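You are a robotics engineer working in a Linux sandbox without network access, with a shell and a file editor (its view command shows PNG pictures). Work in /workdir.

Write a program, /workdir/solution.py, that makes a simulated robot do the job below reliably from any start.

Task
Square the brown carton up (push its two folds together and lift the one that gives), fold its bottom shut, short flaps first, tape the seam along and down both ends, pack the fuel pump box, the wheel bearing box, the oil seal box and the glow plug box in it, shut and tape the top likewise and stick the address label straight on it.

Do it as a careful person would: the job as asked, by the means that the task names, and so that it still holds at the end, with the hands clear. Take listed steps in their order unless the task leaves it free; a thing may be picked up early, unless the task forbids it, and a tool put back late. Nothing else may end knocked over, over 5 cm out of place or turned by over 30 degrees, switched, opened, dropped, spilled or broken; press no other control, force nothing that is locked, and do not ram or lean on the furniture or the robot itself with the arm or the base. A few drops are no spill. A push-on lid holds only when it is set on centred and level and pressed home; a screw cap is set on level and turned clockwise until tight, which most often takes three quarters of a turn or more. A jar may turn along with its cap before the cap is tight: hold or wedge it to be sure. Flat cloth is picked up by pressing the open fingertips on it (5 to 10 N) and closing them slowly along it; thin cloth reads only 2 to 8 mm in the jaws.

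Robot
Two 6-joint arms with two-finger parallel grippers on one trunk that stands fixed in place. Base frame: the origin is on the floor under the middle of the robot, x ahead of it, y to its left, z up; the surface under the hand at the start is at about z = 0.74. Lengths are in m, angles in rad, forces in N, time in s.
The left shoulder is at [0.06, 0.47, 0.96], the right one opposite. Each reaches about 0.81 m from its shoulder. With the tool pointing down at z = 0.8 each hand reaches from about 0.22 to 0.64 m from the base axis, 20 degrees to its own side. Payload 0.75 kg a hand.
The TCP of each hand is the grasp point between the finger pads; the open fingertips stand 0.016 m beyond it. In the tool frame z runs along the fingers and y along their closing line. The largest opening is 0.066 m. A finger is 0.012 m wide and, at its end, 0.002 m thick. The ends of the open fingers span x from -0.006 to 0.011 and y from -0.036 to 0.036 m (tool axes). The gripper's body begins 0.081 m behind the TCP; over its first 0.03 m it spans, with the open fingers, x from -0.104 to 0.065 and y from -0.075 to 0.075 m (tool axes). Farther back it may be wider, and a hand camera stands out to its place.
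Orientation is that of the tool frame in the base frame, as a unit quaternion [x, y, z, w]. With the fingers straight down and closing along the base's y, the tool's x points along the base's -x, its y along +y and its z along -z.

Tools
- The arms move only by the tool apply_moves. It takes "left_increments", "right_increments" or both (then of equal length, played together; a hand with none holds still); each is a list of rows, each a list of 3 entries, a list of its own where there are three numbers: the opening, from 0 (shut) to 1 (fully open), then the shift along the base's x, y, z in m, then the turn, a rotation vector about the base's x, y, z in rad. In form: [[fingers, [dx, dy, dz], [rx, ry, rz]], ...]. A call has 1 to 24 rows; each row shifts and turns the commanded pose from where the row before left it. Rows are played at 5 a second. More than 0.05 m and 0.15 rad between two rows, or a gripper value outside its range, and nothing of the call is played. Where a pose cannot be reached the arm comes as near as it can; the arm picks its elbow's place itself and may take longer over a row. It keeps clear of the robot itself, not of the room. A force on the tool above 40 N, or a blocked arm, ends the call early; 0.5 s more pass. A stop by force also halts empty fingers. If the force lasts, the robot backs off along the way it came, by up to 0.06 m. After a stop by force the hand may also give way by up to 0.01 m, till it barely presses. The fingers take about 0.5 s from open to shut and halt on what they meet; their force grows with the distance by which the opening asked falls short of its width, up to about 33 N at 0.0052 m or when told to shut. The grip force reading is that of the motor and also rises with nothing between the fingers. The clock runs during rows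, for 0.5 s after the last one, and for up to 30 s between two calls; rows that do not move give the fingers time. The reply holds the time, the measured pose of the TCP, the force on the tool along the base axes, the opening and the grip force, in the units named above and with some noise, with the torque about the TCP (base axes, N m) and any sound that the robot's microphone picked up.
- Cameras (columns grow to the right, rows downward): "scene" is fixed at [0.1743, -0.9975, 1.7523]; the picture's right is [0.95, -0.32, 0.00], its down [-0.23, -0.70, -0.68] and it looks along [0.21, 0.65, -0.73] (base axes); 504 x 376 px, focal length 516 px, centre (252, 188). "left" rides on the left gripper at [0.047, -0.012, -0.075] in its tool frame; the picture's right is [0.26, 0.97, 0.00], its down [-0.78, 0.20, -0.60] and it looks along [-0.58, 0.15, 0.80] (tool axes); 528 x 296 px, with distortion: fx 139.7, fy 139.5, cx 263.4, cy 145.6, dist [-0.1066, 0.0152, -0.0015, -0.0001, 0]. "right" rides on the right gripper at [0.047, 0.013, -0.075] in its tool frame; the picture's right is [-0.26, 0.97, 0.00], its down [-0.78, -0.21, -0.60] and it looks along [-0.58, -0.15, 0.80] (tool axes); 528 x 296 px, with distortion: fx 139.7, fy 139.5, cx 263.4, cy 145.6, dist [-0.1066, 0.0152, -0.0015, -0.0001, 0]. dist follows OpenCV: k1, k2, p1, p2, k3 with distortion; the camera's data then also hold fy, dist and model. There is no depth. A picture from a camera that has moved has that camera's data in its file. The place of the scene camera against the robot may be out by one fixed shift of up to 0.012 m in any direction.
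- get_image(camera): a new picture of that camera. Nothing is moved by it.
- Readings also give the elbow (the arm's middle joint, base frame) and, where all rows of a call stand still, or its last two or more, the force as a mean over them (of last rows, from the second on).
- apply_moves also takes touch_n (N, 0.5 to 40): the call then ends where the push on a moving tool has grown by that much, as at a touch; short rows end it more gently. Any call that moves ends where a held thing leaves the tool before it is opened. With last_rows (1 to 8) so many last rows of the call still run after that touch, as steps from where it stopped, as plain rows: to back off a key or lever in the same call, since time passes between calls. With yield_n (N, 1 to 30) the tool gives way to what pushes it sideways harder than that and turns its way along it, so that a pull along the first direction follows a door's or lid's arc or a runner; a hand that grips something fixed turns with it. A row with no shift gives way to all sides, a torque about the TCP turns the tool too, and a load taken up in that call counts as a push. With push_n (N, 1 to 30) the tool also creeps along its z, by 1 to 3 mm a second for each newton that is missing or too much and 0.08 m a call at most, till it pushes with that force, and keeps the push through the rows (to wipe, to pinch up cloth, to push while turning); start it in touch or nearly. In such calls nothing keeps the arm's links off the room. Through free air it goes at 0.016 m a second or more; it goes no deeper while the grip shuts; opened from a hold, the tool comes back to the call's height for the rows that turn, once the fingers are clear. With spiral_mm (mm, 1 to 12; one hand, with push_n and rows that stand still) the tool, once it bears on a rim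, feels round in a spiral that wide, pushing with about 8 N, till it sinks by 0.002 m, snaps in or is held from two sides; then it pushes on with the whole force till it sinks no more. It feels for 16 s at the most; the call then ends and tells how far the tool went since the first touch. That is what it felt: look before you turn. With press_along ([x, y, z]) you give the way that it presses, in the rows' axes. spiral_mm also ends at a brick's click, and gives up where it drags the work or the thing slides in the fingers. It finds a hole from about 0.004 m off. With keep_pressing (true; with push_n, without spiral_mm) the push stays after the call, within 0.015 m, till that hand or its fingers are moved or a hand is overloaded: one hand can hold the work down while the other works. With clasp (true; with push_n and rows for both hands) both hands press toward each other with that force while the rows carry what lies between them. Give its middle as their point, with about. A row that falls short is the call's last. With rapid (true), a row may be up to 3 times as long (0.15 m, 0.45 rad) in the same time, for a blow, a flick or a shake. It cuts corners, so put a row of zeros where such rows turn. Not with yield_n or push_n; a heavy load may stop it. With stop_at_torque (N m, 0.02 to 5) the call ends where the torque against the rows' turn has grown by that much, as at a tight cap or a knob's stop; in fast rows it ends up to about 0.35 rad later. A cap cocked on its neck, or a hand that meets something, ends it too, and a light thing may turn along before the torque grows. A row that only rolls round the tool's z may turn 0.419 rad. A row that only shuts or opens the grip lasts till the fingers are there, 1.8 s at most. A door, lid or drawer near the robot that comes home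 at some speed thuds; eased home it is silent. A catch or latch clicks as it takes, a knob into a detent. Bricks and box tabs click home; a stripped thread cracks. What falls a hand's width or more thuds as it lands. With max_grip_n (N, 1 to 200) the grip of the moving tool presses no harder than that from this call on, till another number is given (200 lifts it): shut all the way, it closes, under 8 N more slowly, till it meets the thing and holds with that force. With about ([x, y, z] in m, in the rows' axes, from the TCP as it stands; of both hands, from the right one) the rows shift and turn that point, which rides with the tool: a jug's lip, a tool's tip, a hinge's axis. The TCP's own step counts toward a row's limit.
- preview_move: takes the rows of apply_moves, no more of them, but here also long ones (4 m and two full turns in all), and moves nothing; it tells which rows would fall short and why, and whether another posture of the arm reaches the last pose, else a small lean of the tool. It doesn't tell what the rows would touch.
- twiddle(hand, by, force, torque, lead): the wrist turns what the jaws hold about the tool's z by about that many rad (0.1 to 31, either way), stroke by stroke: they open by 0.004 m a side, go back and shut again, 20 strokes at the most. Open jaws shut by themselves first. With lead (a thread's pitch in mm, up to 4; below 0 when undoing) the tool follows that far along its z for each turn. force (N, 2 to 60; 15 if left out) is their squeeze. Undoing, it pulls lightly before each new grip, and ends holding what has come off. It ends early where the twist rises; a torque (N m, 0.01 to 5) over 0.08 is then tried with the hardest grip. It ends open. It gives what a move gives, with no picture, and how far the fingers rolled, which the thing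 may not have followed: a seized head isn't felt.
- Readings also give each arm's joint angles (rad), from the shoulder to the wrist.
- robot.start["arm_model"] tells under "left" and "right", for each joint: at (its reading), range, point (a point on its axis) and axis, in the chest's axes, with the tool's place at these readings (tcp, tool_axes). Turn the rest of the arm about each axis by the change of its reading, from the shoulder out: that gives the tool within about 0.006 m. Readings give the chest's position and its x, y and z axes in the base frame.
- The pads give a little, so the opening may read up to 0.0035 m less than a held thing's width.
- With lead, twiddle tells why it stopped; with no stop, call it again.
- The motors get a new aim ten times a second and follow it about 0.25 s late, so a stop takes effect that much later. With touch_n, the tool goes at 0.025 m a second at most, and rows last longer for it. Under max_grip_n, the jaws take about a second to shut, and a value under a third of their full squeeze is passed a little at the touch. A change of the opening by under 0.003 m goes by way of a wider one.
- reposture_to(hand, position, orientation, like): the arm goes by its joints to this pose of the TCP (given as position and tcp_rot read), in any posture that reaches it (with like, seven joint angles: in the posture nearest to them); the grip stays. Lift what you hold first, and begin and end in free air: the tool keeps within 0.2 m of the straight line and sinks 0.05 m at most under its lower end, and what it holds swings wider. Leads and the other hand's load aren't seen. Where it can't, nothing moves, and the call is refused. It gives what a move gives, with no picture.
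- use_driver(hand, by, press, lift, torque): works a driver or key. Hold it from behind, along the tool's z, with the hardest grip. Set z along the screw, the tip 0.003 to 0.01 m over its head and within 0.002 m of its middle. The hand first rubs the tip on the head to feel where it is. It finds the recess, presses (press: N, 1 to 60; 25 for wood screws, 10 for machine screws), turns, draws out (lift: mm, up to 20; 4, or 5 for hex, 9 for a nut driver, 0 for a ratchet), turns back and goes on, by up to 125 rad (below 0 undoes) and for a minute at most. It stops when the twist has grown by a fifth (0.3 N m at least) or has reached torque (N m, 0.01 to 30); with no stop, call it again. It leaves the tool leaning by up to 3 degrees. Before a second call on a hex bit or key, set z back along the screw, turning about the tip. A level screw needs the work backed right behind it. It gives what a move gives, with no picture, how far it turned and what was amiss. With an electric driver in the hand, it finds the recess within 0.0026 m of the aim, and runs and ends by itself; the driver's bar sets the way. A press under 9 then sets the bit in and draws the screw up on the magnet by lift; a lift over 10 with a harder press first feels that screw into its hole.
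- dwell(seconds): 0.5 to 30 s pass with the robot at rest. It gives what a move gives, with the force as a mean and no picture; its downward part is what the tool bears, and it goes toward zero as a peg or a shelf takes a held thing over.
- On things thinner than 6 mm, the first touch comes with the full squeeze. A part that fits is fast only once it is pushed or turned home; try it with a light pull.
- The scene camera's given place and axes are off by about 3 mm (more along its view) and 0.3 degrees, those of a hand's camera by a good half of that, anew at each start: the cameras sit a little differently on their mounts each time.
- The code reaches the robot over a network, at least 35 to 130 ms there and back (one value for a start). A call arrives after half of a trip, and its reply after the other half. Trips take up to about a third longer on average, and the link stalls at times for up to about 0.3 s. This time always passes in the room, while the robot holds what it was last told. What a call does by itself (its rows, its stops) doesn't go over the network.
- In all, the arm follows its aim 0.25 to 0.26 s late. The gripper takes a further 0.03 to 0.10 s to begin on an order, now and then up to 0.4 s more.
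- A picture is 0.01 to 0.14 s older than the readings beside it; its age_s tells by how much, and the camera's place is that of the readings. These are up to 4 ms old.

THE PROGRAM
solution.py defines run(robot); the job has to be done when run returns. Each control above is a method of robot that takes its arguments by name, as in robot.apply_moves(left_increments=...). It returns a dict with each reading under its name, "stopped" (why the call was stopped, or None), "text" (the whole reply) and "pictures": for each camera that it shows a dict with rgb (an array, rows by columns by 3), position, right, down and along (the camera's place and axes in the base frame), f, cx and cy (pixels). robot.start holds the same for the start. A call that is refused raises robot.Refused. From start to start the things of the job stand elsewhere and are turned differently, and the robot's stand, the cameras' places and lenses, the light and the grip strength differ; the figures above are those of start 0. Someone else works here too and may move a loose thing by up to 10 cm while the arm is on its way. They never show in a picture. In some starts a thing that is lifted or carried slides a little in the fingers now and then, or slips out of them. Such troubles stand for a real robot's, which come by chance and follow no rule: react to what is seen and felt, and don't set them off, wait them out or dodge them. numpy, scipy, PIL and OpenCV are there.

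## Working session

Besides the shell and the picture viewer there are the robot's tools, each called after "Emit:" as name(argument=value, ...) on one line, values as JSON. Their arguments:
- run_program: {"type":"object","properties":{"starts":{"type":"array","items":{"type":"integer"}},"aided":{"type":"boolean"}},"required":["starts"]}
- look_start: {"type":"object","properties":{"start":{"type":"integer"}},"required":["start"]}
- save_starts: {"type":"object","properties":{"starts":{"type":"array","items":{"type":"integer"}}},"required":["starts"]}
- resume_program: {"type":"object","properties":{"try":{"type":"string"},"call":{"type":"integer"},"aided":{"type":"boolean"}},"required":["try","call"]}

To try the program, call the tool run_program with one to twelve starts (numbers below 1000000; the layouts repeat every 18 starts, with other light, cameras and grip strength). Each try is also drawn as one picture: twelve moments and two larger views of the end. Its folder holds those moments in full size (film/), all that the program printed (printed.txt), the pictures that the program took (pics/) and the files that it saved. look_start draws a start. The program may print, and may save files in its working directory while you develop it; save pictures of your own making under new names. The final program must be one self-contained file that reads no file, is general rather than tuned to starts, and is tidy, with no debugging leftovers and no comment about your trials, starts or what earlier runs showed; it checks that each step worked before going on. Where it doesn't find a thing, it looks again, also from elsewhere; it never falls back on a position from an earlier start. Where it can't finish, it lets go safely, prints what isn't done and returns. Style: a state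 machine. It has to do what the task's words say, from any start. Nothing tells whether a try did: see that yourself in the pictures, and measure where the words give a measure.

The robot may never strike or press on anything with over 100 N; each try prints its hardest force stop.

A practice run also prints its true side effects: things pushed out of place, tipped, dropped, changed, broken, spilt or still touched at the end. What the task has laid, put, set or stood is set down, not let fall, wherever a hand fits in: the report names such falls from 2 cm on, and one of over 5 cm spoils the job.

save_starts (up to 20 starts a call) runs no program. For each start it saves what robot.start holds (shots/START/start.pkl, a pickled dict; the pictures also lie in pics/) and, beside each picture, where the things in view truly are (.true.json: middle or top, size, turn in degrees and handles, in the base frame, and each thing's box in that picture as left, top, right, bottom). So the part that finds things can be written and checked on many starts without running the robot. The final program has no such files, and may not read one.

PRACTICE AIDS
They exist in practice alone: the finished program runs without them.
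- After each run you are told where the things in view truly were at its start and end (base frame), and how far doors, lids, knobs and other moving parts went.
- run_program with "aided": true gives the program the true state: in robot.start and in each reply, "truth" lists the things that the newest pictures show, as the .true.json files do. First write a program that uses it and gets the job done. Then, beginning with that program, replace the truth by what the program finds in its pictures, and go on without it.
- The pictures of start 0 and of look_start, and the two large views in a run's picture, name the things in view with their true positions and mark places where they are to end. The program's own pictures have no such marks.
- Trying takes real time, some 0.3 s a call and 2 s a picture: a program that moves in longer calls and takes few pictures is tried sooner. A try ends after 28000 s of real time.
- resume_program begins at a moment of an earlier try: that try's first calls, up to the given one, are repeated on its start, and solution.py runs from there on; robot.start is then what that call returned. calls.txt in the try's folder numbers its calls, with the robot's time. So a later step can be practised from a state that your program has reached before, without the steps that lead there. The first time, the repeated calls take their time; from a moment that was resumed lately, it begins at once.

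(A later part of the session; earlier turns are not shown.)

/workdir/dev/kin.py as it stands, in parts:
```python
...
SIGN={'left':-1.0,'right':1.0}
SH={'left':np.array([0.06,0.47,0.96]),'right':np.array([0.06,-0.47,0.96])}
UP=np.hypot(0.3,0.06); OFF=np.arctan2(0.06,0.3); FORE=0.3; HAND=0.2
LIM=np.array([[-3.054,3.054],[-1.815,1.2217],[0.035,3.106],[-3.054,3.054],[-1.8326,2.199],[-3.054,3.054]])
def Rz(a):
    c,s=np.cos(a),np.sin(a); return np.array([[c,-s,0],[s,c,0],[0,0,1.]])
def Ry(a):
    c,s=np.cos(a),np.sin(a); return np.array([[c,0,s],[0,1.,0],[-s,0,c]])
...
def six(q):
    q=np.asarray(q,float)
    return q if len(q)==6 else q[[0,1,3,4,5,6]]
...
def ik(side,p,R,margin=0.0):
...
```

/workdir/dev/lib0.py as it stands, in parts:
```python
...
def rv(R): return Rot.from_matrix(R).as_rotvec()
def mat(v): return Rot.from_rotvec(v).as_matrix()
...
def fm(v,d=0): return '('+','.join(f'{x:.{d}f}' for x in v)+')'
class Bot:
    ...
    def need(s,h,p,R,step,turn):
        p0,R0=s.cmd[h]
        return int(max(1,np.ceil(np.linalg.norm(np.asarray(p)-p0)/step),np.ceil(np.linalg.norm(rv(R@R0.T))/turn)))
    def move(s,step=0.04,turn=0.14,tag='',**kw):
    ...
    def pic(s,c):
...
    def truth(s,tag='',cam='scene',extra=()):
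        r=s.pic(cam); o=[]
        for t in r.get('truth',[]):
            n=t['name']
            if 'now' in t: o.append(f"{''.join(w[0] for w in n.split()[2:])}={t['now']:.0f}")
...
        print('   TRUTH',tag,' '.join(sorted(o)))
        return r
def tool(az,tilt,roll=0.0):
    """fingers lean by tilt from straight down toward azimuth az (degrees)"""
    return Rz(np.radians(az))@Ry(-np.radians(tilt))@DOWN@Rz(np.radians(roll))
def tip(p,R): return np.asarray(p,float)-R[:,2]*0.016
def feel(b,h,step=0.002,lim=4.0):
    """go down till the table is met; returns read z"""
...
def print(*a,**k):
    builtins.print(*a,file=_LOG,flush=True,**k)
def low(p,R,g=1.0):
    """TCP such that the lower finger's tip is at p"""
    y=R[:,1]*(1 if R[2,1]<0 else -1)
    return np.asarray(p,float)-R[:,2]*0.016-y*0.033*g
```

View /workdir/v/a.png

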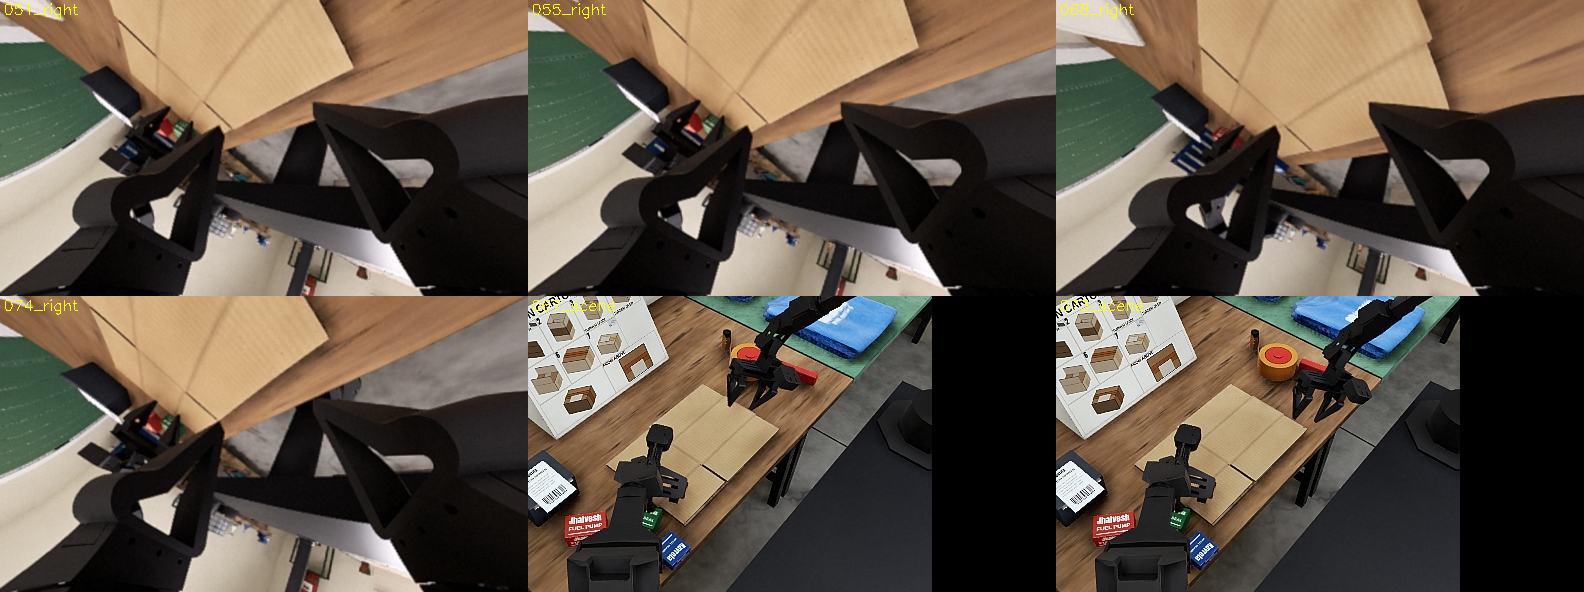

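```bash
cd /workdir; ls; ls dev runs; cat dev/lib0.py; cat dev/e2.py; cat dev/kin.py
```

```text
__pycache__
dev
pics
runs
shots
solution.py
start0
v
dev:
cam.py
e1.py
e2.py
kin.py
last.sh
lib0.py
mk.sh
tile.py

runs:
002_start1
003_start1
004_start1
005_start1
006_start1
007_start1
008_start0
009_start16
010_start16
import time, pickle, cv2
DOWN=np.array([[-1.,0,0],[0,1,0],[0,0,-1]])
def rv(R): return Rot.from_matrix(R).as_rotvec()
def mat(v): return Rot.from_rotvec(v).as_matrix()
def unit(v):
    v=np.asarray(v,float); return v/np.linalg.norm(v)
def frame(z,x):
    z=unit(z); x=np.asarray(x,float); x=unit(x-z*(x@z)); return np.column_stack([x,np.cross(z,x),z])
def fm(v,d=0): return '('+','.join(f'{x:.{d}f}' for x in v)+')'
class Bot:
    def __init__(s,robot):
        s.r=robot; s.last=robot.start; s.log=[]; s.n=0; s.quiet=False
        s.cmd={h:list(s.meas(h)) for h in ('left','right')}
        s.grip={h:min(1.0,s.last[h+'_gripper_width']/0.066) for h in ('left','right')}
    def meas(s,h):
        return np.array(s.last[h+'_position']),Rot.from_quat(s.last[h+'_tcp_rot']).as_matrix()
    def rows(s,h,p,R,g,n):
        p0,R0=s.cmd[h]; dp=(np.asarray(p)-p0)/n; dr=rv(R@R0.T)/n
        return [[float(g),dp.tolist(),dr.tolist()] for _ in range(n)]
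    def need(s,h,p,R,step,turn):
        p0,R0=s.cmd[h]
        return int(max(1,np.ceil(np.linalg.norm(np.asarray(p)-p0)/step),np.ceil(np.linalg.norm(rv(R@R0.T))/turn)))
    def move(s,step=0.04,turn=0.14,tag='',**kw):
        tg={h:kw.pop(h) for h in ('left','right') if h in kw}
        for h in tg:
            t=list(tg[h])+[None]*2
            tg[h]=(s.cmd[h][0] if t[0] is None else np.asarray(t[0],float), s.cmd[h][1] if t[1] is None else t[1], s.grip[h] if t[2] is None else t[2])
        n=max(s.need(h,t[0],t[1],step,turn) for h,t in tg.items())
        rows={h:s.rows(h,*t,n) for h,t in tg.items()}
        for i in range(0,n,24):
            s.last=s.r.apply_moves(**{h+'_increments':rows[h][i:i+24] for h in tg},**kw)
            s.n+=1; s.notes()
            if s.last['stopped']: break
        for h,t in tg.items():
            s.cmd[h]=[t[0],t[1]]; s.grip[h]=t[2]
            p,R=s.meas(h)
            if not s.quiet: print(f"{tag} #{s.n} {h[0]} at {fm(p*1000)} err {fm((p-t[0])*1000)} rot {fm(np.degrees(rv(R@t[1].T)))} F {fm(s.last[h+'_contact_force'])} w {s.last[h+'_gripper_width']*1000:.1f} {s.last['stopped'] or ''}")
            if s.last['stopped'] or any(k.startswith(h+' hand out of reach') for k in s.last): s.cmd[h]=[p,R]
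        return s.last
    def notes(s):
        import re
        for l in s.last['text'].split('\n'):
            if not re.match(r"(time_s|left_|right_|chest |(left|right) joints allow)",l): print('      NOTE',l[:300])
    def pic(s,c):
        r=s.r.get_image(camera=c); s.n+=1; s.log.append(r); return r
    def truth(s,tag='',cam='scene',extra=()):
        r=s.pic(cam); o=[]
        for t in r.get('truth',[]):
            n=t['name']
            if 'now' in t: o.append(f"{''.join(w[0] for w in n.split()[2:])}={t['now']:.0f}")
            elif n in('brown carton',)+tuple(extra): o.append(f"[{n} {t['centre']} yaw {t['yaw']} tilt {t.get('tilt')}]")
        print('   TRUTH',tag,' '.join(sorted(o)))
        return r
def tool(az,tilt,roll=0.0):
    """fingers lean by tilt from straight down toward azimuth az (degrees)"""
    return Rz(np.radians(az))@Ry(-np.radians(tilt))@DOWN@Rz(np.radians(roll))
def tip(p,R): return np.asarray(p,float)-R[:,2]*0.016
def feel(b,h,step=0.002,lim=4.0):
    """go down till the table is met; returns read z"""
    for i in range(20):
        p0=b.meas(h)[0]
        b.move(**{h:(b.cmd[h][0]-[0,0,0.004],)},tag='feel') if False else None
        b.quiet=True; b.move(**{h:(b.cmd[h][0]-[0,0,0.004],)}); b.quiet=False
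        if b.last[h+'_contact_force'][2]>lim+2: break
    print('feel',h,b.meas(h)[0],b.last[h+'_contact_force'])
    return b.meas(h)[0][2]
def settle(b,h,p,n=4,tol=0.0007,axes=(0,1,2)):
    for i in range(n):
        e=np.asarray(p)-b.meas(h)[0]; m=np.zeros(3); m[list(axes)]=1; e*=m
        if np.abs(e).max()<tol: break
        b.quiet=True; b.move(**{h:(b.cmd[h][0]+e,)}); b.quiet=False
    print('settle',h,i,fm((b.meas(h)[0]-p)*1000,1))
import builtins
_LOG=open('log.txt','w')
def print(*a,**k):
    builtins.print(*a,file=_LOG,flush=True,**k)
def low(p,R,g=1.0):
    """TCP such that the lower finger's tip is at p"""
    y=R[:,1]*(1 if R[2,1]<0 else -1)
    return np.asarray(p,float)-R[:,2]*0.016-y*0.033*g
def run(robot):
    b=Bot(robot)
    x=0.475; yA=0.033; yB=yA-0.22; yC=yB-0.15; xe=x-0.1255; xh=x-0.0505
    RL=tool(-70,30,0); RR=tool(90,35,-90)
    xf=xe+0.02
    b.move(left=(tip([x-0.02,yA-0.06,0.85],RL),RL,1.0),right=(low([xf,yC-0.012,0.83],RR),RR,1.0))
    b.move(left=(tip([x-0.02,yA-0.06,0.77],RL),),right=(low([xf,yC-0.012,0.75],RR),))
    zl=feel(b,'left'); zr=feel(b,'right')
    b.move(right=(b.cmd['right'][0]+[0,0,0.006],))
    b.pic('right')
    b.move(right=(b.cmd['right'][0]+[0,0.03,0],),step=0.005)
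    b.truth('push'); b.pic('right')
    for a in (10,20,35,50,70,90):
        r=0.055; a=np.radians(a)
        b.move(right=(low([xh-r*np.cos(a),yC+0.02+0.015*a,0.745+r*np.sin(a)],RR),),step=0.01)
        b.truth('arc')
    b.pic('right')
    b.move(right=(low([xe-0.02,yC+0.02,0.80],RR),),step=0.01); b.truth('released')
    robot.dwell(seconds=10); b.truth('later'); b.pic('right')
import numpy as np
from scipy.spatial.transform import Rotation as Rot
SIGN={'left':-1.0,'right':1.0}
SH={'left':np.array([0.06,0.47,0.96]),'right':np.array([0.06,-0.47,0.96])}
UP=np.hypot(0.3,0.06); OFF=np.arctan2(0.06,0.3); FORE=0.3; HAND=0.2
LIM=np.array([[-3.054,3.054],[-1.815,1.2217],[0.035,3.106],[-3.054,3.054],[-1.8326,2.199],[-3.054,3.054]])
def Rz(a):
    c,s=np.cos(a),np.sin(a); return np.array([[c,-s,0],[s,c,0],[0,0,1.]])
def Ry(a):
    c,s=np.cos(a),np.sin(a); return np.array([[c,0,s],[0,1.,0],[-s,0,c]])
def Rx(a):
    c,s=np.cos(a),np.sin(a); return np.array([[1.,0,0],[0,c,-s],[0,s,c]])
def six(q):
    q=np.asarray(q,float)
    return q if len(q)==6 else q[[0,1,3,4,5,6]]
def fk(side,q,full=False):
    q=six(q); s=SIGN[side]
    R0=Rz(s*q[0]); e=SH[side]+R0@Ry(q[1]+OFF)@[0,0,UP]
    R1=R0@Ry(q[1]+q[2]); w=e+R1@[0,0,FORE]
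    R=R1@Rz(s*q[3])@Ry(q[4])@Rz(s*q[5])
    p=w+R@[0,0,HAND]
    return (p,R,e,w) if full else (p,R)
def ik(side,p,R,margin=0.0):
    s=SIGN[side]; w=np.asarray(p)-R[:,2]*HAND-SH[side]
    az=np.arctan2(w[1],w[0]); r=np.hypot(w[0],w[1]); d=np.linalg.norm(w)
    c=(d*d-UP*UP-FORE*FORE)/(2*UP*FORE)
    if abs(c)>1: return []
    b=np.arccos(c); a=np.arctan2(r,w[2])-np.arctan2(FORE*np.sin(b),UP+FORE*np.cos(b))
    q1=a-OFF; q2=b+OFF
    M=(Rz(az)@Ry(q1+q2)).T@R
    out=[]
    for sg in (1,-1):
        q4=sg*np.arccos(np.clip(M[2,2],-1,1))
        q3=np.arctan2(sg*M[1,2],sg*M[0,2]); q5=np.arctan2(sg*M[2,1],-sg*M[2,0])
        q=np.array([s*az,q1,q2,s*q3,q4,s*q5])
        if np.all(q>=LIM[:,0]+margin) and np.all(q<=LIM[:,1]-margin): out.append(q)
    return out
if __name__=='__main__':
    import pickle
    for i in range(0,18,3):
        st=pickle.load(open(f'../shots/{i}/start.pkl','rb'))
        for sd in ('left','right'):
            q=st[sd+'_joint angles']; p,R=fk(sd,q)
            print(i,sd,np.round(p-st[sd+'_position'],4),np.round(Rot.from_matrix(R.T@Rot.from_quat(st[sd+'_tcp_rot']).as_matrix()).as_rotvec(),3),np.round(ik(sd,p,R)[0]-six(q),4))
```

View /workdir/start0/pics/000_scene.png

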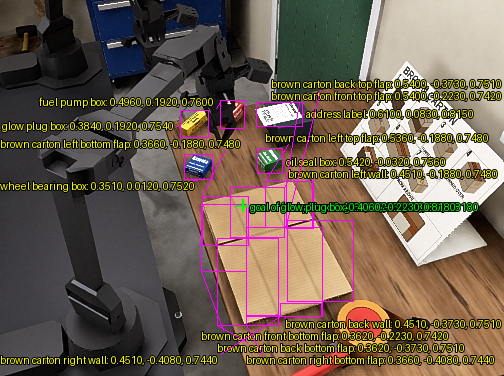

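```bash
cd /workdir/dev; python - <<'E'
import re
s=open('lib0.py').read()
s=s.replace("        n=max(s.need(h,t[0],t[1],step,turn) for h,t in tg.items())\n","        for h,t in tg.items():\n            if not ik(h,t[0],t[1]): print('   NO IK',h,fm(t[0]*1000))\n        n=max(s.need(h,t[0],t[1],step,turn) for h,t in tg.items())\n")
open('lib0.py','w').write(s)
s=open('e2.py').read().replace("tool(90,35,-90)","tool(90,35,90)")
open('e2.py','w').write(s)
E
cat mk.sh; ./mk.sh e2.py; cd ..; python - <<'E'
import sys; sys.path.insert(0,'dev')
from kin import *
exec(open('dev/lib0.py').read().replace("_LOG=open('log.txt','w')","_LOG=sys.stdout"))
for roll in (90,-90):
    R=tool(90,35,roll); print(roll,np.round(R,2),[np.round(q,2) for q in ik('right',low([0.37,-0.35,0.75],R),R)])
E
```

```text
#!/bin/bash
cd /workdir/dev
(sed '/^if __name__/,$d' kin.py; cat lib0.py; cat "$@") > ../solution.py
python3 -m py_compile ../solution.py
90 [[-1.   -0.    0.  ]
 [ 0.    0.82  0.57]
 [-0.    0.57 -0.82]] [array([ 0.07,  0.4 ,  2.26,  1.04,  0.73, -0.81]), array([ 0.07,  0.4 ,  2.26, -2.11, -0.73,  2.33])]
-90 [[ 1.   -0.    0.  ]
 [-0.   -0.82  0.57]
 [-0.   -0.57 -0.82]] [array([0.07, 0.4 , 2.26, 1.04, 0.73, 2.33]), array([ 0.07,  0.4 ,  2.26, -2.11, -0.73, -0.81])]
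```

Emit:
run_program(starts=[16], aided=true)

```text
start 16: the program ran to its end; ended at 38 s after 36 calls; force stops 0; side effects: sp carton left bottom is still touched; sp carton right bottom is still touched; picture: runs/011_start16/film.png
truly, at the start (base frame, m): brown carton middle [0.475, -0.077, 0.742], turned -90.0 degrees; fuel pump box middle [0.494, 0.179, 0.76], turned -130.0 degrees; brown carton inside top [0.43, -0.077, 0.818], turned -90.0 degrees; wheel bearing box middle [0.329, 0.095, 0.752], turned 90.0 degrees; oil seal box middle [0.417, 0.077, 0.756], turned -160.0 degrees; glow plug box middle [0.358, 0.207, 0.754], turned -109.0 degrees; address label middle [0.61, 0.183, 0.815], turned -90.0 degrees; brown carton front bottom flap middle [0.386, -0.077, 0.742], turned to 0.0 degrees (shut 90.0, open 0.0); brown carton left bottom flap middle [0.39, -0.042, 0.748], turned to 0.0 degrees (shut 90.0, open 0.0); brown carton back bottom flap middle [0.386, -0.227, 0.751], turned to 0.0 degrees (shut 90.0, open 0.0); brown carton left wall middle [0.475, -0.042, 0.748], turned to 2.0 degrees (shut 90.0, open 0.0); brown carton back wall middle [0.475, -0.227, 0.751], turned to 178.0 degrees (shut 90.0, open 0.0); label feeder middle [0.636, 0.183, 0.777], turned -90.0 degrees; brown carton left top flap middle [0.56, -0.042, 0.748], turned to 0.0 degrees (shut 90.0, open 0.0); brown carton front top flap middle [0.564, -0.077, 0.742], turned to 0.0 degrees (shut 90.0, open 0.0); brown carton back top flap middle [0.564, -0.227, 0.751], turned to 0.0 degrees (shut 90.0, open 0.0)
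truly, at the end (base frame, m): brown carton middle [0.478, -0.087, 0.759], turned -99.0 degrees; fuel pump box middle [0.494, 0.179, 0.76], turned -130.0 degrees; brown carton inside top [0.436, -0.067, 0.835], turned -99.0 degrees; wheel bearing box middle [0.329, 0.095, 0.752], turned 90.0 degrees; oil seal box middle [0.417, 0.077, 0.756], turned -160.0 degrees; glow plug box middle [0.358, 0.207, 0.754], turned -109.0 degrees; address label middle [0.61, 0.183, 0.815], turned -90.0 degrees; brown carton left wall middle [0.484, -0.052, 0.76], turned to 2.0 degrees (shut 90.0, open 0.0); brown carton left bottom flap middle [0.4, -0.038, 0.759], turned to 0.5 degrees (shut 90.0, open 0.0); brown carton right bottom flap middle [0.365, -0.252, 0.794], turned to 4.7 degrees (shut 90.0, open 0.0); brown carton front bottom flap middle [0.391, -0.072, 0.759], turned to -0.3 degrees (shut 90.0, open 0.0); brown carton back bottom flap middle [0.367, -0.217, 0.795], turned to -4.5 degrees (shut 90.0, open 0.0); brown carton left top flap middle [0.568, -0.065, 0.76], turned to 0.0 degrees (shut 90.0, open 0.0); brown carton right wall middle [0.449, -0.267, 0.791], turned to 2.0 degrees (shut 90.0, open 0.0); brown carton back wall middle [0.455, -0.231, 0.792], turned to 178.0 degrees (shut 90.0, open 0.0); brown carton back top flap middle [0.542, -0.246, 0.792], turned to 0.0 degrees (shut 90.0, open 0.0)
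truly, parts that move: brown carton front bottom flap turns from 90 (shut) to 0 (open) degrees: 0 at the start, -0.3 to 0 on the way, -0.3 at the end; brown carton left bottom flap turns from 90 (shut) to 0 (open) degrees: 0 at the start, 0 to 0.6 on the way, 0.5 at the end; brown carton back bottom flap turns from 90 (shut) to 0 (open) degrees: 0 at the start, -4.7 to 0 on the way, -4.5 at the end; brown carton left wall turns from 90 (shut) to 0 (open) degrees: 2 at the start, 2 to 2 on the way, 2 at the end; brown carton back wall turns from 90 (shut) to 0 (open) degrees: 178 at the start, 178 to 178 on the way, 178 at the end; brown carton left top flap turns from 90 (shut) to 0 (open) degrees: 0 at the start, 0 to 0 on the way, 0 at the end; brown carton front top flap turns from 90 (shut) to 0 (open) degrees: 0 at the start, 0 to 0 on the way, -0 at the end; brown carton back top flap turns from 90 (shut) to 0 (open) degrees: 0 at the start, 0 to 0 on the way, 0 at the end
```

```bash
cd /workdir; cat runs/011_start16/log.txt
```

```text
 #1 l at (450,-12,858) err (-3,7,-5) rot (0,2,0) F (-3,3,0) w 66.0 
 #1 r at (370,-330,871) err (1,1,9) rot (1,-1,-1) F (1,-0,1) w 66.0 
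 #2 l at (452,-17,786) err (-0,3,2) rot (-0,1,-0) F (-0,0,1) w 66.0 
 #2 r at (369,-330,792) err (-1,1,9) rot (1,-1,-0) F (1,0,0) w 66.0 
feel left [ 0.4518 -0.0176  0.7721] [-3.4, 4.2, 9.6]
feel right [ 0.3664 -0.3308  0.7692] [-6.3, -4.4, 15.7]
 #14 r at (366,-331,769) err (-3,0,5) rot (1,0,-1) F (0,1,3) w 65.4 
 #16 r at (367,-317,770) err (-2,-16,5) rot (0,1,-2) F (-8,-14,14) w 66.0 
   TRUTH push [brown carton [0.477, -0.079, 0.742] yaw -90.0 tilt 0] bbf=-0 btf=0 bw=178 fbf=0 lbf=0 ltf=0 lw=2 rbf=0
 #19 r at (368,-315,780) err (-3,-18,-7) rot (-1,1,-3) F (-2,-10,-5) w 66.0 
   TRUTH arc [brown carton [0.478, -0.078, 0.744] yaw -90.0 tilt 1] bbf=-3 btf=0 bw=178 fbf=0 lbf=0 ltf=0 lw=2 rbf=3
 #21 r at (370,-314,789) err (-3,-20,-7) rot (-1,1,-3) F (-2,-11,-6) w 66.0 
   TRUTH arc [brown carton [0.48, -0.078, 0.747] yaw -90.0 tilt 3] bbf=-3 btf=0 bw=178 fbf=0 lbf=0 ltf=0 lw=2 rbf=4
 #23 r at (377,-313,801) err (-2,-23,-8) rot (-1,1,-3) F (-2,-11,-5) w 66.0 
   TRUTH arc [brown carton [0.483, -0.076, 0.75] yaw -90.0 tilt 5] bbf=-4 btf=0 bw=178 fbf=-0 lbf=0 ltf=0 lw=2 rbf=4
 #25 r at (388,-311,810) err (-1,-25,-9) rot (-1,1,-3) F (-2,-13,-4) w 66.0 
   TRUTH arc [brown carton [0.488, -0.073, 0.753] yaw -88.0 tilt 6] bbf=-4 btf=0 bw=178 fbf=-0 lbf=0 ltf=0 lw=2 rbf=4
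 #27 r at (408,-308,824) err (2,-27,-5) rot (-1,0,-3) F (-3,-14,-2) w 66.0 
   TRUTH arc [brown carton [0.495, -0.067, 0.757] yaw -85.0 tilt 8] bbf=-4 btf=0 bw=178 fbf=-0 ftf=-0 lbf=0 ltf=0 lw=2 rbf=5
 #29 r at (429,-306,831) err (5,-30,-1) rot (-1,-0,-3) F (-5,-16,-1) w 66.0 
   TRUTH arc [brown carton [0.502, -0.062, 0.759] yaw -82.0 tilt 9] bbf=-5 btf=0 bw=178 fbf=-0 ftf=-0 lbf=0 ltf=0 lw=2 rbf=5
 #32 r at (330,-303,834) err (0,-4,2) rot (0,1,-1) F (3,-1,-4) w 66.0 
   TRUTH released [brown carton [0.478, -0.085, 0.759] yaw -99.0 tilt 9] bbf=-4 btf=0 bw=178 fbf=-0 lbf=1 ltf=0 lw=2 rbf=5
   TRUTH later [brown carton [0.478, -0.087, 0.759] yaw -99.0 tilt 9] bbf=-4 btf=0 bw=178 fbf=-0 lbf=0 ltf=0 lw=2 rbf=5
```

View /workdir/runs/011_start16/film.png

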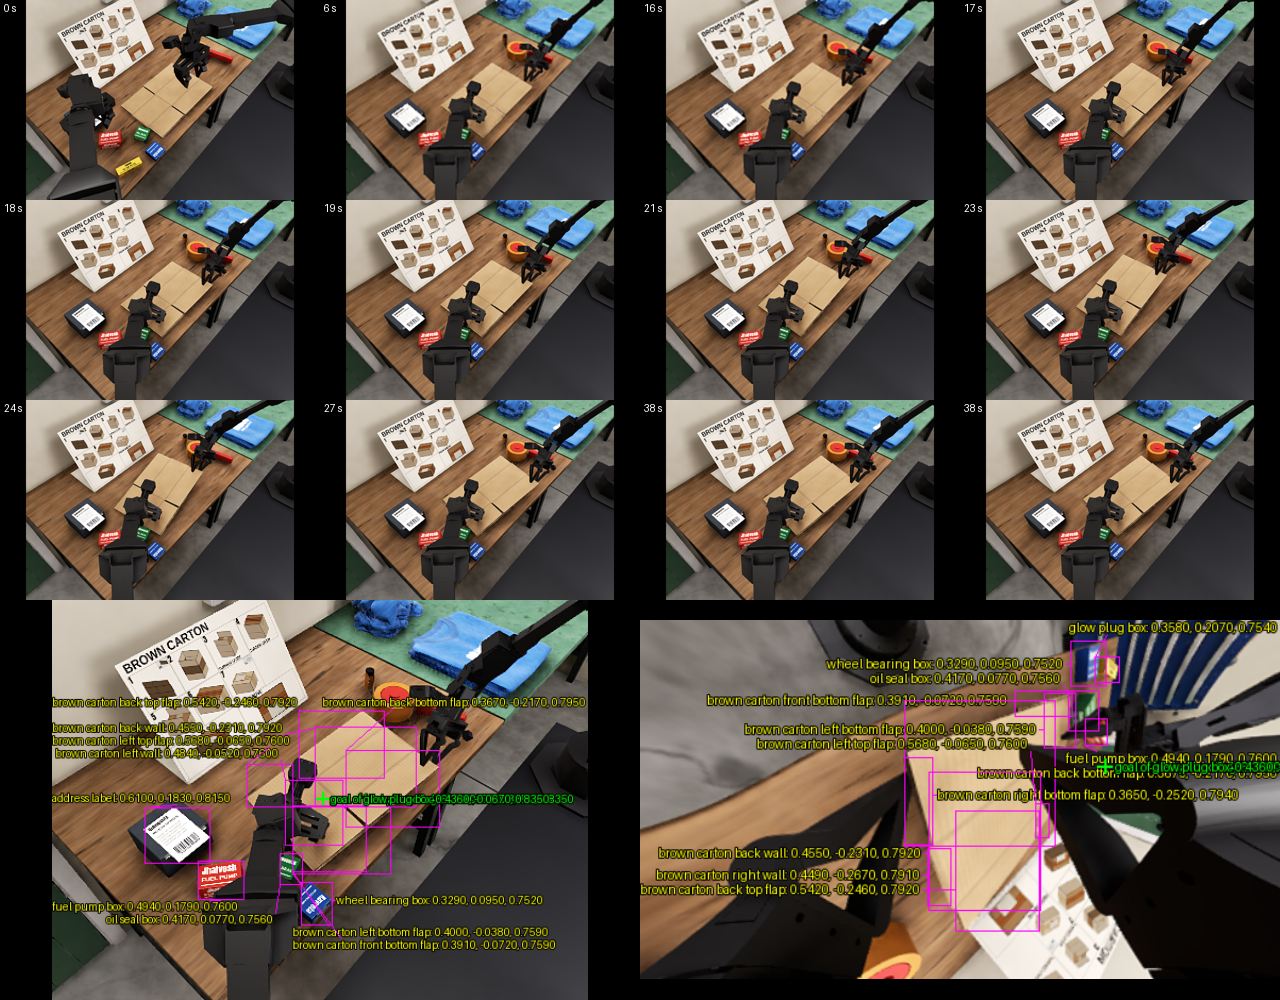

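```bash
cd /workdir/dev; sed -i 's/={t\[.now.\]:.0f}/={t["now"]:.1f}/; ' lib0.py; grep -n 'now' lib0.py; python - <<'E'
s=open('/workdir/dev/lib0.py').read()
s=s.replace('''={t["now"]:.1f}")''',"""={t['now']:.1f}")""")
open('/workdir/dev/lib0.py','w').write(s)
E
cat > e3.py <<'E'
def run(robot):
    b=Bot(robot)
    x=0.475; yA=0.033; yB=yA-0.22; yC=yB-0.15; xe=x-0.1255; xh=x-0.0505
    RL=tool(-70,30,0); RR=tool(20,50,90)
    yw=yB+0.035
    b.move(left=(tip([x-0.02,yA-0.08,0.85],RL),RL,1.0),right=(low([xe-0.02,yw,0.85],RR),RR,1.0))
    b.move(left=(tip([x-0.02,yA-0.08,0.77],RL),),right=(low([xe-0.015,yw,0.75],RR),))
    zl=feel(b,'left'); zr=feel(b,'right')
    b.move(left=(b.cmd['left'][0]-[0,0,0.005],))
    b.move(right=(b.cmd['right'][0]+[0,0,0.006],))
    b.pic('right')
    b.move(right=(b.cmd['right'][0]+[0.022,0,0],),step=0.005)
    b.truth('push'); b.pic('right')
    for i in range(8):
        b.move(right=(b.cmd['right'][0]+[0.001,0,0.004],))
        if i%2: b.truth('up')
    b.pic('right')
    for i in range(3):
        b.move(right=(b.cmd['right'][0]+RR[:,2]*0.025,),step=0.008); b.truth('in')
        b.move(right=(b.cmd['right'][0]+[0,0,0.016],),step=0.008); b.truth('up')
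    b.pic('right')
E
./mk.sh e3.py; cd ..; python - <<'E'
import sys; sys.path.insert(0,'dev')
from kin import *
exec(open('dev/lib0.py').read().replace("_LOG=open('log.txt','w')","_LOG=sys.stdout"))
for roll in (90,-90):
    R=tool(20,50,roll); print(roll,np.round(R,2),[np.round(q,2) for q in ik('right',low([0.335,-0.15,0.75],R),R)])
E
```

```text
52:            if 'now' in t: o.append(f"{''.join(w[0] for w in n.split()[2:])}={t["now"]:.1f}")
90 [[-0.34  0.6   0.72]
 [ 0.94  0.22  0.26]
 [-0.    0.77 -0.64]] [array([ 1.1 ,  0.5 ,  2.27, -2.09,  0.64, -1.99]), array([ 1.1 ,  0.5 ,  2.27,  1.06, -0.64,  1.15])]
-90 [[ 0.34 -0.6   0.72]
 [-0.94 -0.22  0.26]
 [-0.   -0.77 -0.64]] [array([ 1.1 ,  0.5 ,  2.27, -2.09,  0.64,  1.15]), array([ 1.1 ,  0.5 ,  2.27,  1.06, -0.64, -1.99])]
```

```bash
cd /workdir/dev; cat >> lib0.py <<'E'
def ik_near(side,p,R,q0):
    """solution on the branch next to q0, joint limits ignored"""
    s=SIGN[side]; w=np.asarray(p)-R[:,2]*HAND-SH[side]
    az=np.arctan2(w[1],w[0]); r=np.hypot(w[0],w[1]); d=np.linalg.norm(w)
    c=(d*d-UP*UP-FORE*FORE)/(2*UP*FORE)
    if abs(c)>1: return None
    b=np.arccos(c); a=np.arctan2(r,w[2])-np.arctan2(FORE*np.sin(b),UP+FORE*np.cos(b))
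    q1=a-OFF; q2=b+OFF
    M=(Rz(az)@Ry(q1+q2)).T@R
    best=None
    for sg in (1,-1):
        q4=sg*np.arccos(np.clip(M[2,2],-1,1))
        q3=np.arctan2(sg*M[1,2],sg*M[0,2]); q5=np.arctan2(sg*M[2,1],-sg*M[2,0])
        q=np.array([s*az,q1,q2,s*q3,q4,s*q5]); q=q0+(q-q0+np.pi)%(2*np.pi)-np.pi
        if best is None or np.abs(q-q0).sum()<np.abs(best-q0).sum(): best=q
    return best
def path_check(side,q,p0,R0,p1,R1):
    q=six(q); dr=rv(R1@R0.T); n=int(max(2,np.linalg.norm(p1-p0)/0.02,np.linalg.norm(dr)/0.08))
    for i in range(1,n+1):
        q2=ik_near(side,p0+(p1-p0)*i/n,mat(dr*i/n)@R0,q)
        if q2 is None: return f'unreachable at {i}/{n}'
        if np.any(q2<LIM[:,0]) or np.any(q2>LIM[:,1]): return f'limit at {i}/{n} {fm(q2,2)}'
        if np.abs(q2-q).max()>0.6: return f'jump at {i}/{n} {fm(q2,2)}'
        q=q2
    return None
E
python - <<'E'
s=open('/workdir/dev/lib0.py').read()
s=s.replace("            if not ik(h,t[0],t[1]): print('   NO IK',h,fm(t[0]*1000))\n","            w=path_check(h,s.last[h+'_joint angles'],*s.cmd[h],t[0],t[1])\n            if w: print('   PATH',h,w)\n")
open('/workdir/dev/lib0.py','w').write(s)
E
./mk.sh e3.py
```

```text
(no output)
```

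Emit:
run_program(starts=[16], aided=true)

```text
start 16: the program ran to its end; ended at 58 s after 74 calls; force stops 0; side effects: sp carton left bottom is still touched; picture: runs/012_start16/film.png
truly, at the start (base frame, m): brown carton middle [0.475, -0.077, 0.742], turned -90.0 degrees; fuel pump box middle [0.494, 0.179, 0.76], turned -130.0 degrees; brown carton inside top [0.43, -0.077, 0.818], turned -90.0 degrees; wheel bearing box middle [0.329, 0.095, 0.752], turned 90.0 degrees; oil seal box middle [0.417, 0.077, 0.756], turned -160.0 degrees; glow plug box middle [0.358, 0.207, 0.754], turned -109.0 degrees; address label middle [0.61, 0.183, 0.815], turned -90.0 degrees; brown carton front bottom flap middle [0.386, -0.077, 0.742], turned to 0.0 degrees (shut 90.0, open 0.0); brown carton left bottom flap middle [0.39, -0.042, 0.748], turned to 0.0 degrees (shut 90.0, open 0.0); brown carton back bottom flap middle [0.386, -0.227, 0.751], turned to 0.0 degrees (shut 90.0, open 0.0); brown carton left wall middle [0.475, -0.042, 0.748], turned to 2.0 degrees (shut 90.0, open 0.0); brown carton back wall middle [0.475, -0.227, 0.751], turned to 178.0 degrees (shut 90.0, open 0.0); label feeder middle [0.636, 0.183, 0.777], turned -90.0 degrees; brown carton left top flap middle [0.56, -0.042, 0.748], turned to 0.0 degrees (shut 90.0, open 0.0); brown carton front top flap middle [0.564, -0.077, 0.742], turned to 0.0 degrees (shut 90.0, open 0.0); brown carton back top flap middle [0.564, -0.227, 0.751], turned to 0.0 degrees (shut 90.0, open 0.0)
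truly, at the end (base frame, m): brown carton middle [0.475, -0.077, 0.742], turned -90.0 degrees; fuel pump box middle [0.494, 0.179, 0.76], turned -130.0 degrees; brown carton inside top [0.431, -0.077, 0.818], turned -90.0 degrees; wheel bearing box middle [0.329, 0.095, 0.752], turned 90.0 degrees; oil seal box middle [0.417, 0.077, 0.756], turned -160.0 degrees; glow plug box middle [0.358, 0.207, 0.754], turned -109.0 degrees; address label middle [0.61, 0.183, 0.815], turned -90.0 degrees; brown carton left wall middle [0.475, -0.042, 0.748], turned to 2.0 degrees (shut 90.0, open 0.0); brown carton left bottom flap middle [0.39, -0.042, 0.748], turned to 0.3 degrees (shut 90.0, open 0.0); brown carton front bottom flap middle [0.386, -0.077, 0.742], turned to 0.0 degrees (shut 90.0, open 0.0); brown carton left top flap middle [0.56, -0.042, 0.748], turned to 0.0 degrees (shut 90.0, open 0.0); brown carton front top flap middle [0.564, -0.077, 0.742], turned to -0.0 degrees (shut 90.0, open 0.0); brown carton back bottom flap middle [0.386, -0.227, 0.751], turned to 0.0 degrees (shut 90.0, open 0.0); brown carton back wall middle [0.475, -0.227, 0.751], turned to 178.0 degrees (shut 90.0, open 0.0); brown carton back top flap middle [0.564, -0.227, 0.751], turned to 0.0 degrees (shut 90.0, open 0.0); label feeder middle [0.636, 0.183, 0.777], turned -90.0 degrees
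truly, parts that move: brown carton front bottom flap turns from 90 (shut) to 0 (open) degrees: 0 at the start, 0 to 0 on the way, 0 at the end; brown carton left bottom flap turns from 90 (shut) to 0 (open) degrees: 0 at the start, 0 to 0.4 on the way, 0.3 at the end; brown carton back bottom flap turns from 90 (shut) to 0 (open) degrees: 0 at the start, 0 to 0 on the way, 0 at the end; brown carton left wall turns from 90 (shut) to 0 (open) degrees: 2 at the start, 2 to 2 on the way, 2 at the end; brown carton back wall turns from 90 (shut) to 0 (open) degrees: 178 at the start, 178 to 178 on the way, 178 at the end; brown carton left top flap turns from 90 (shut) to 0 (open) degrees: 0 at the start, 0 to 0 on the way, 0 at the end; brown carton front top flap turns from 90 (shut) to 0 (open) degrees: 0 at the start, 0 to 0 on the way, -0 at the end; brown carton back top flap turns from 90 (shut) to 0 (open) degrees: 0 at the start, 0 to 0 on the way, 0 at the end
```

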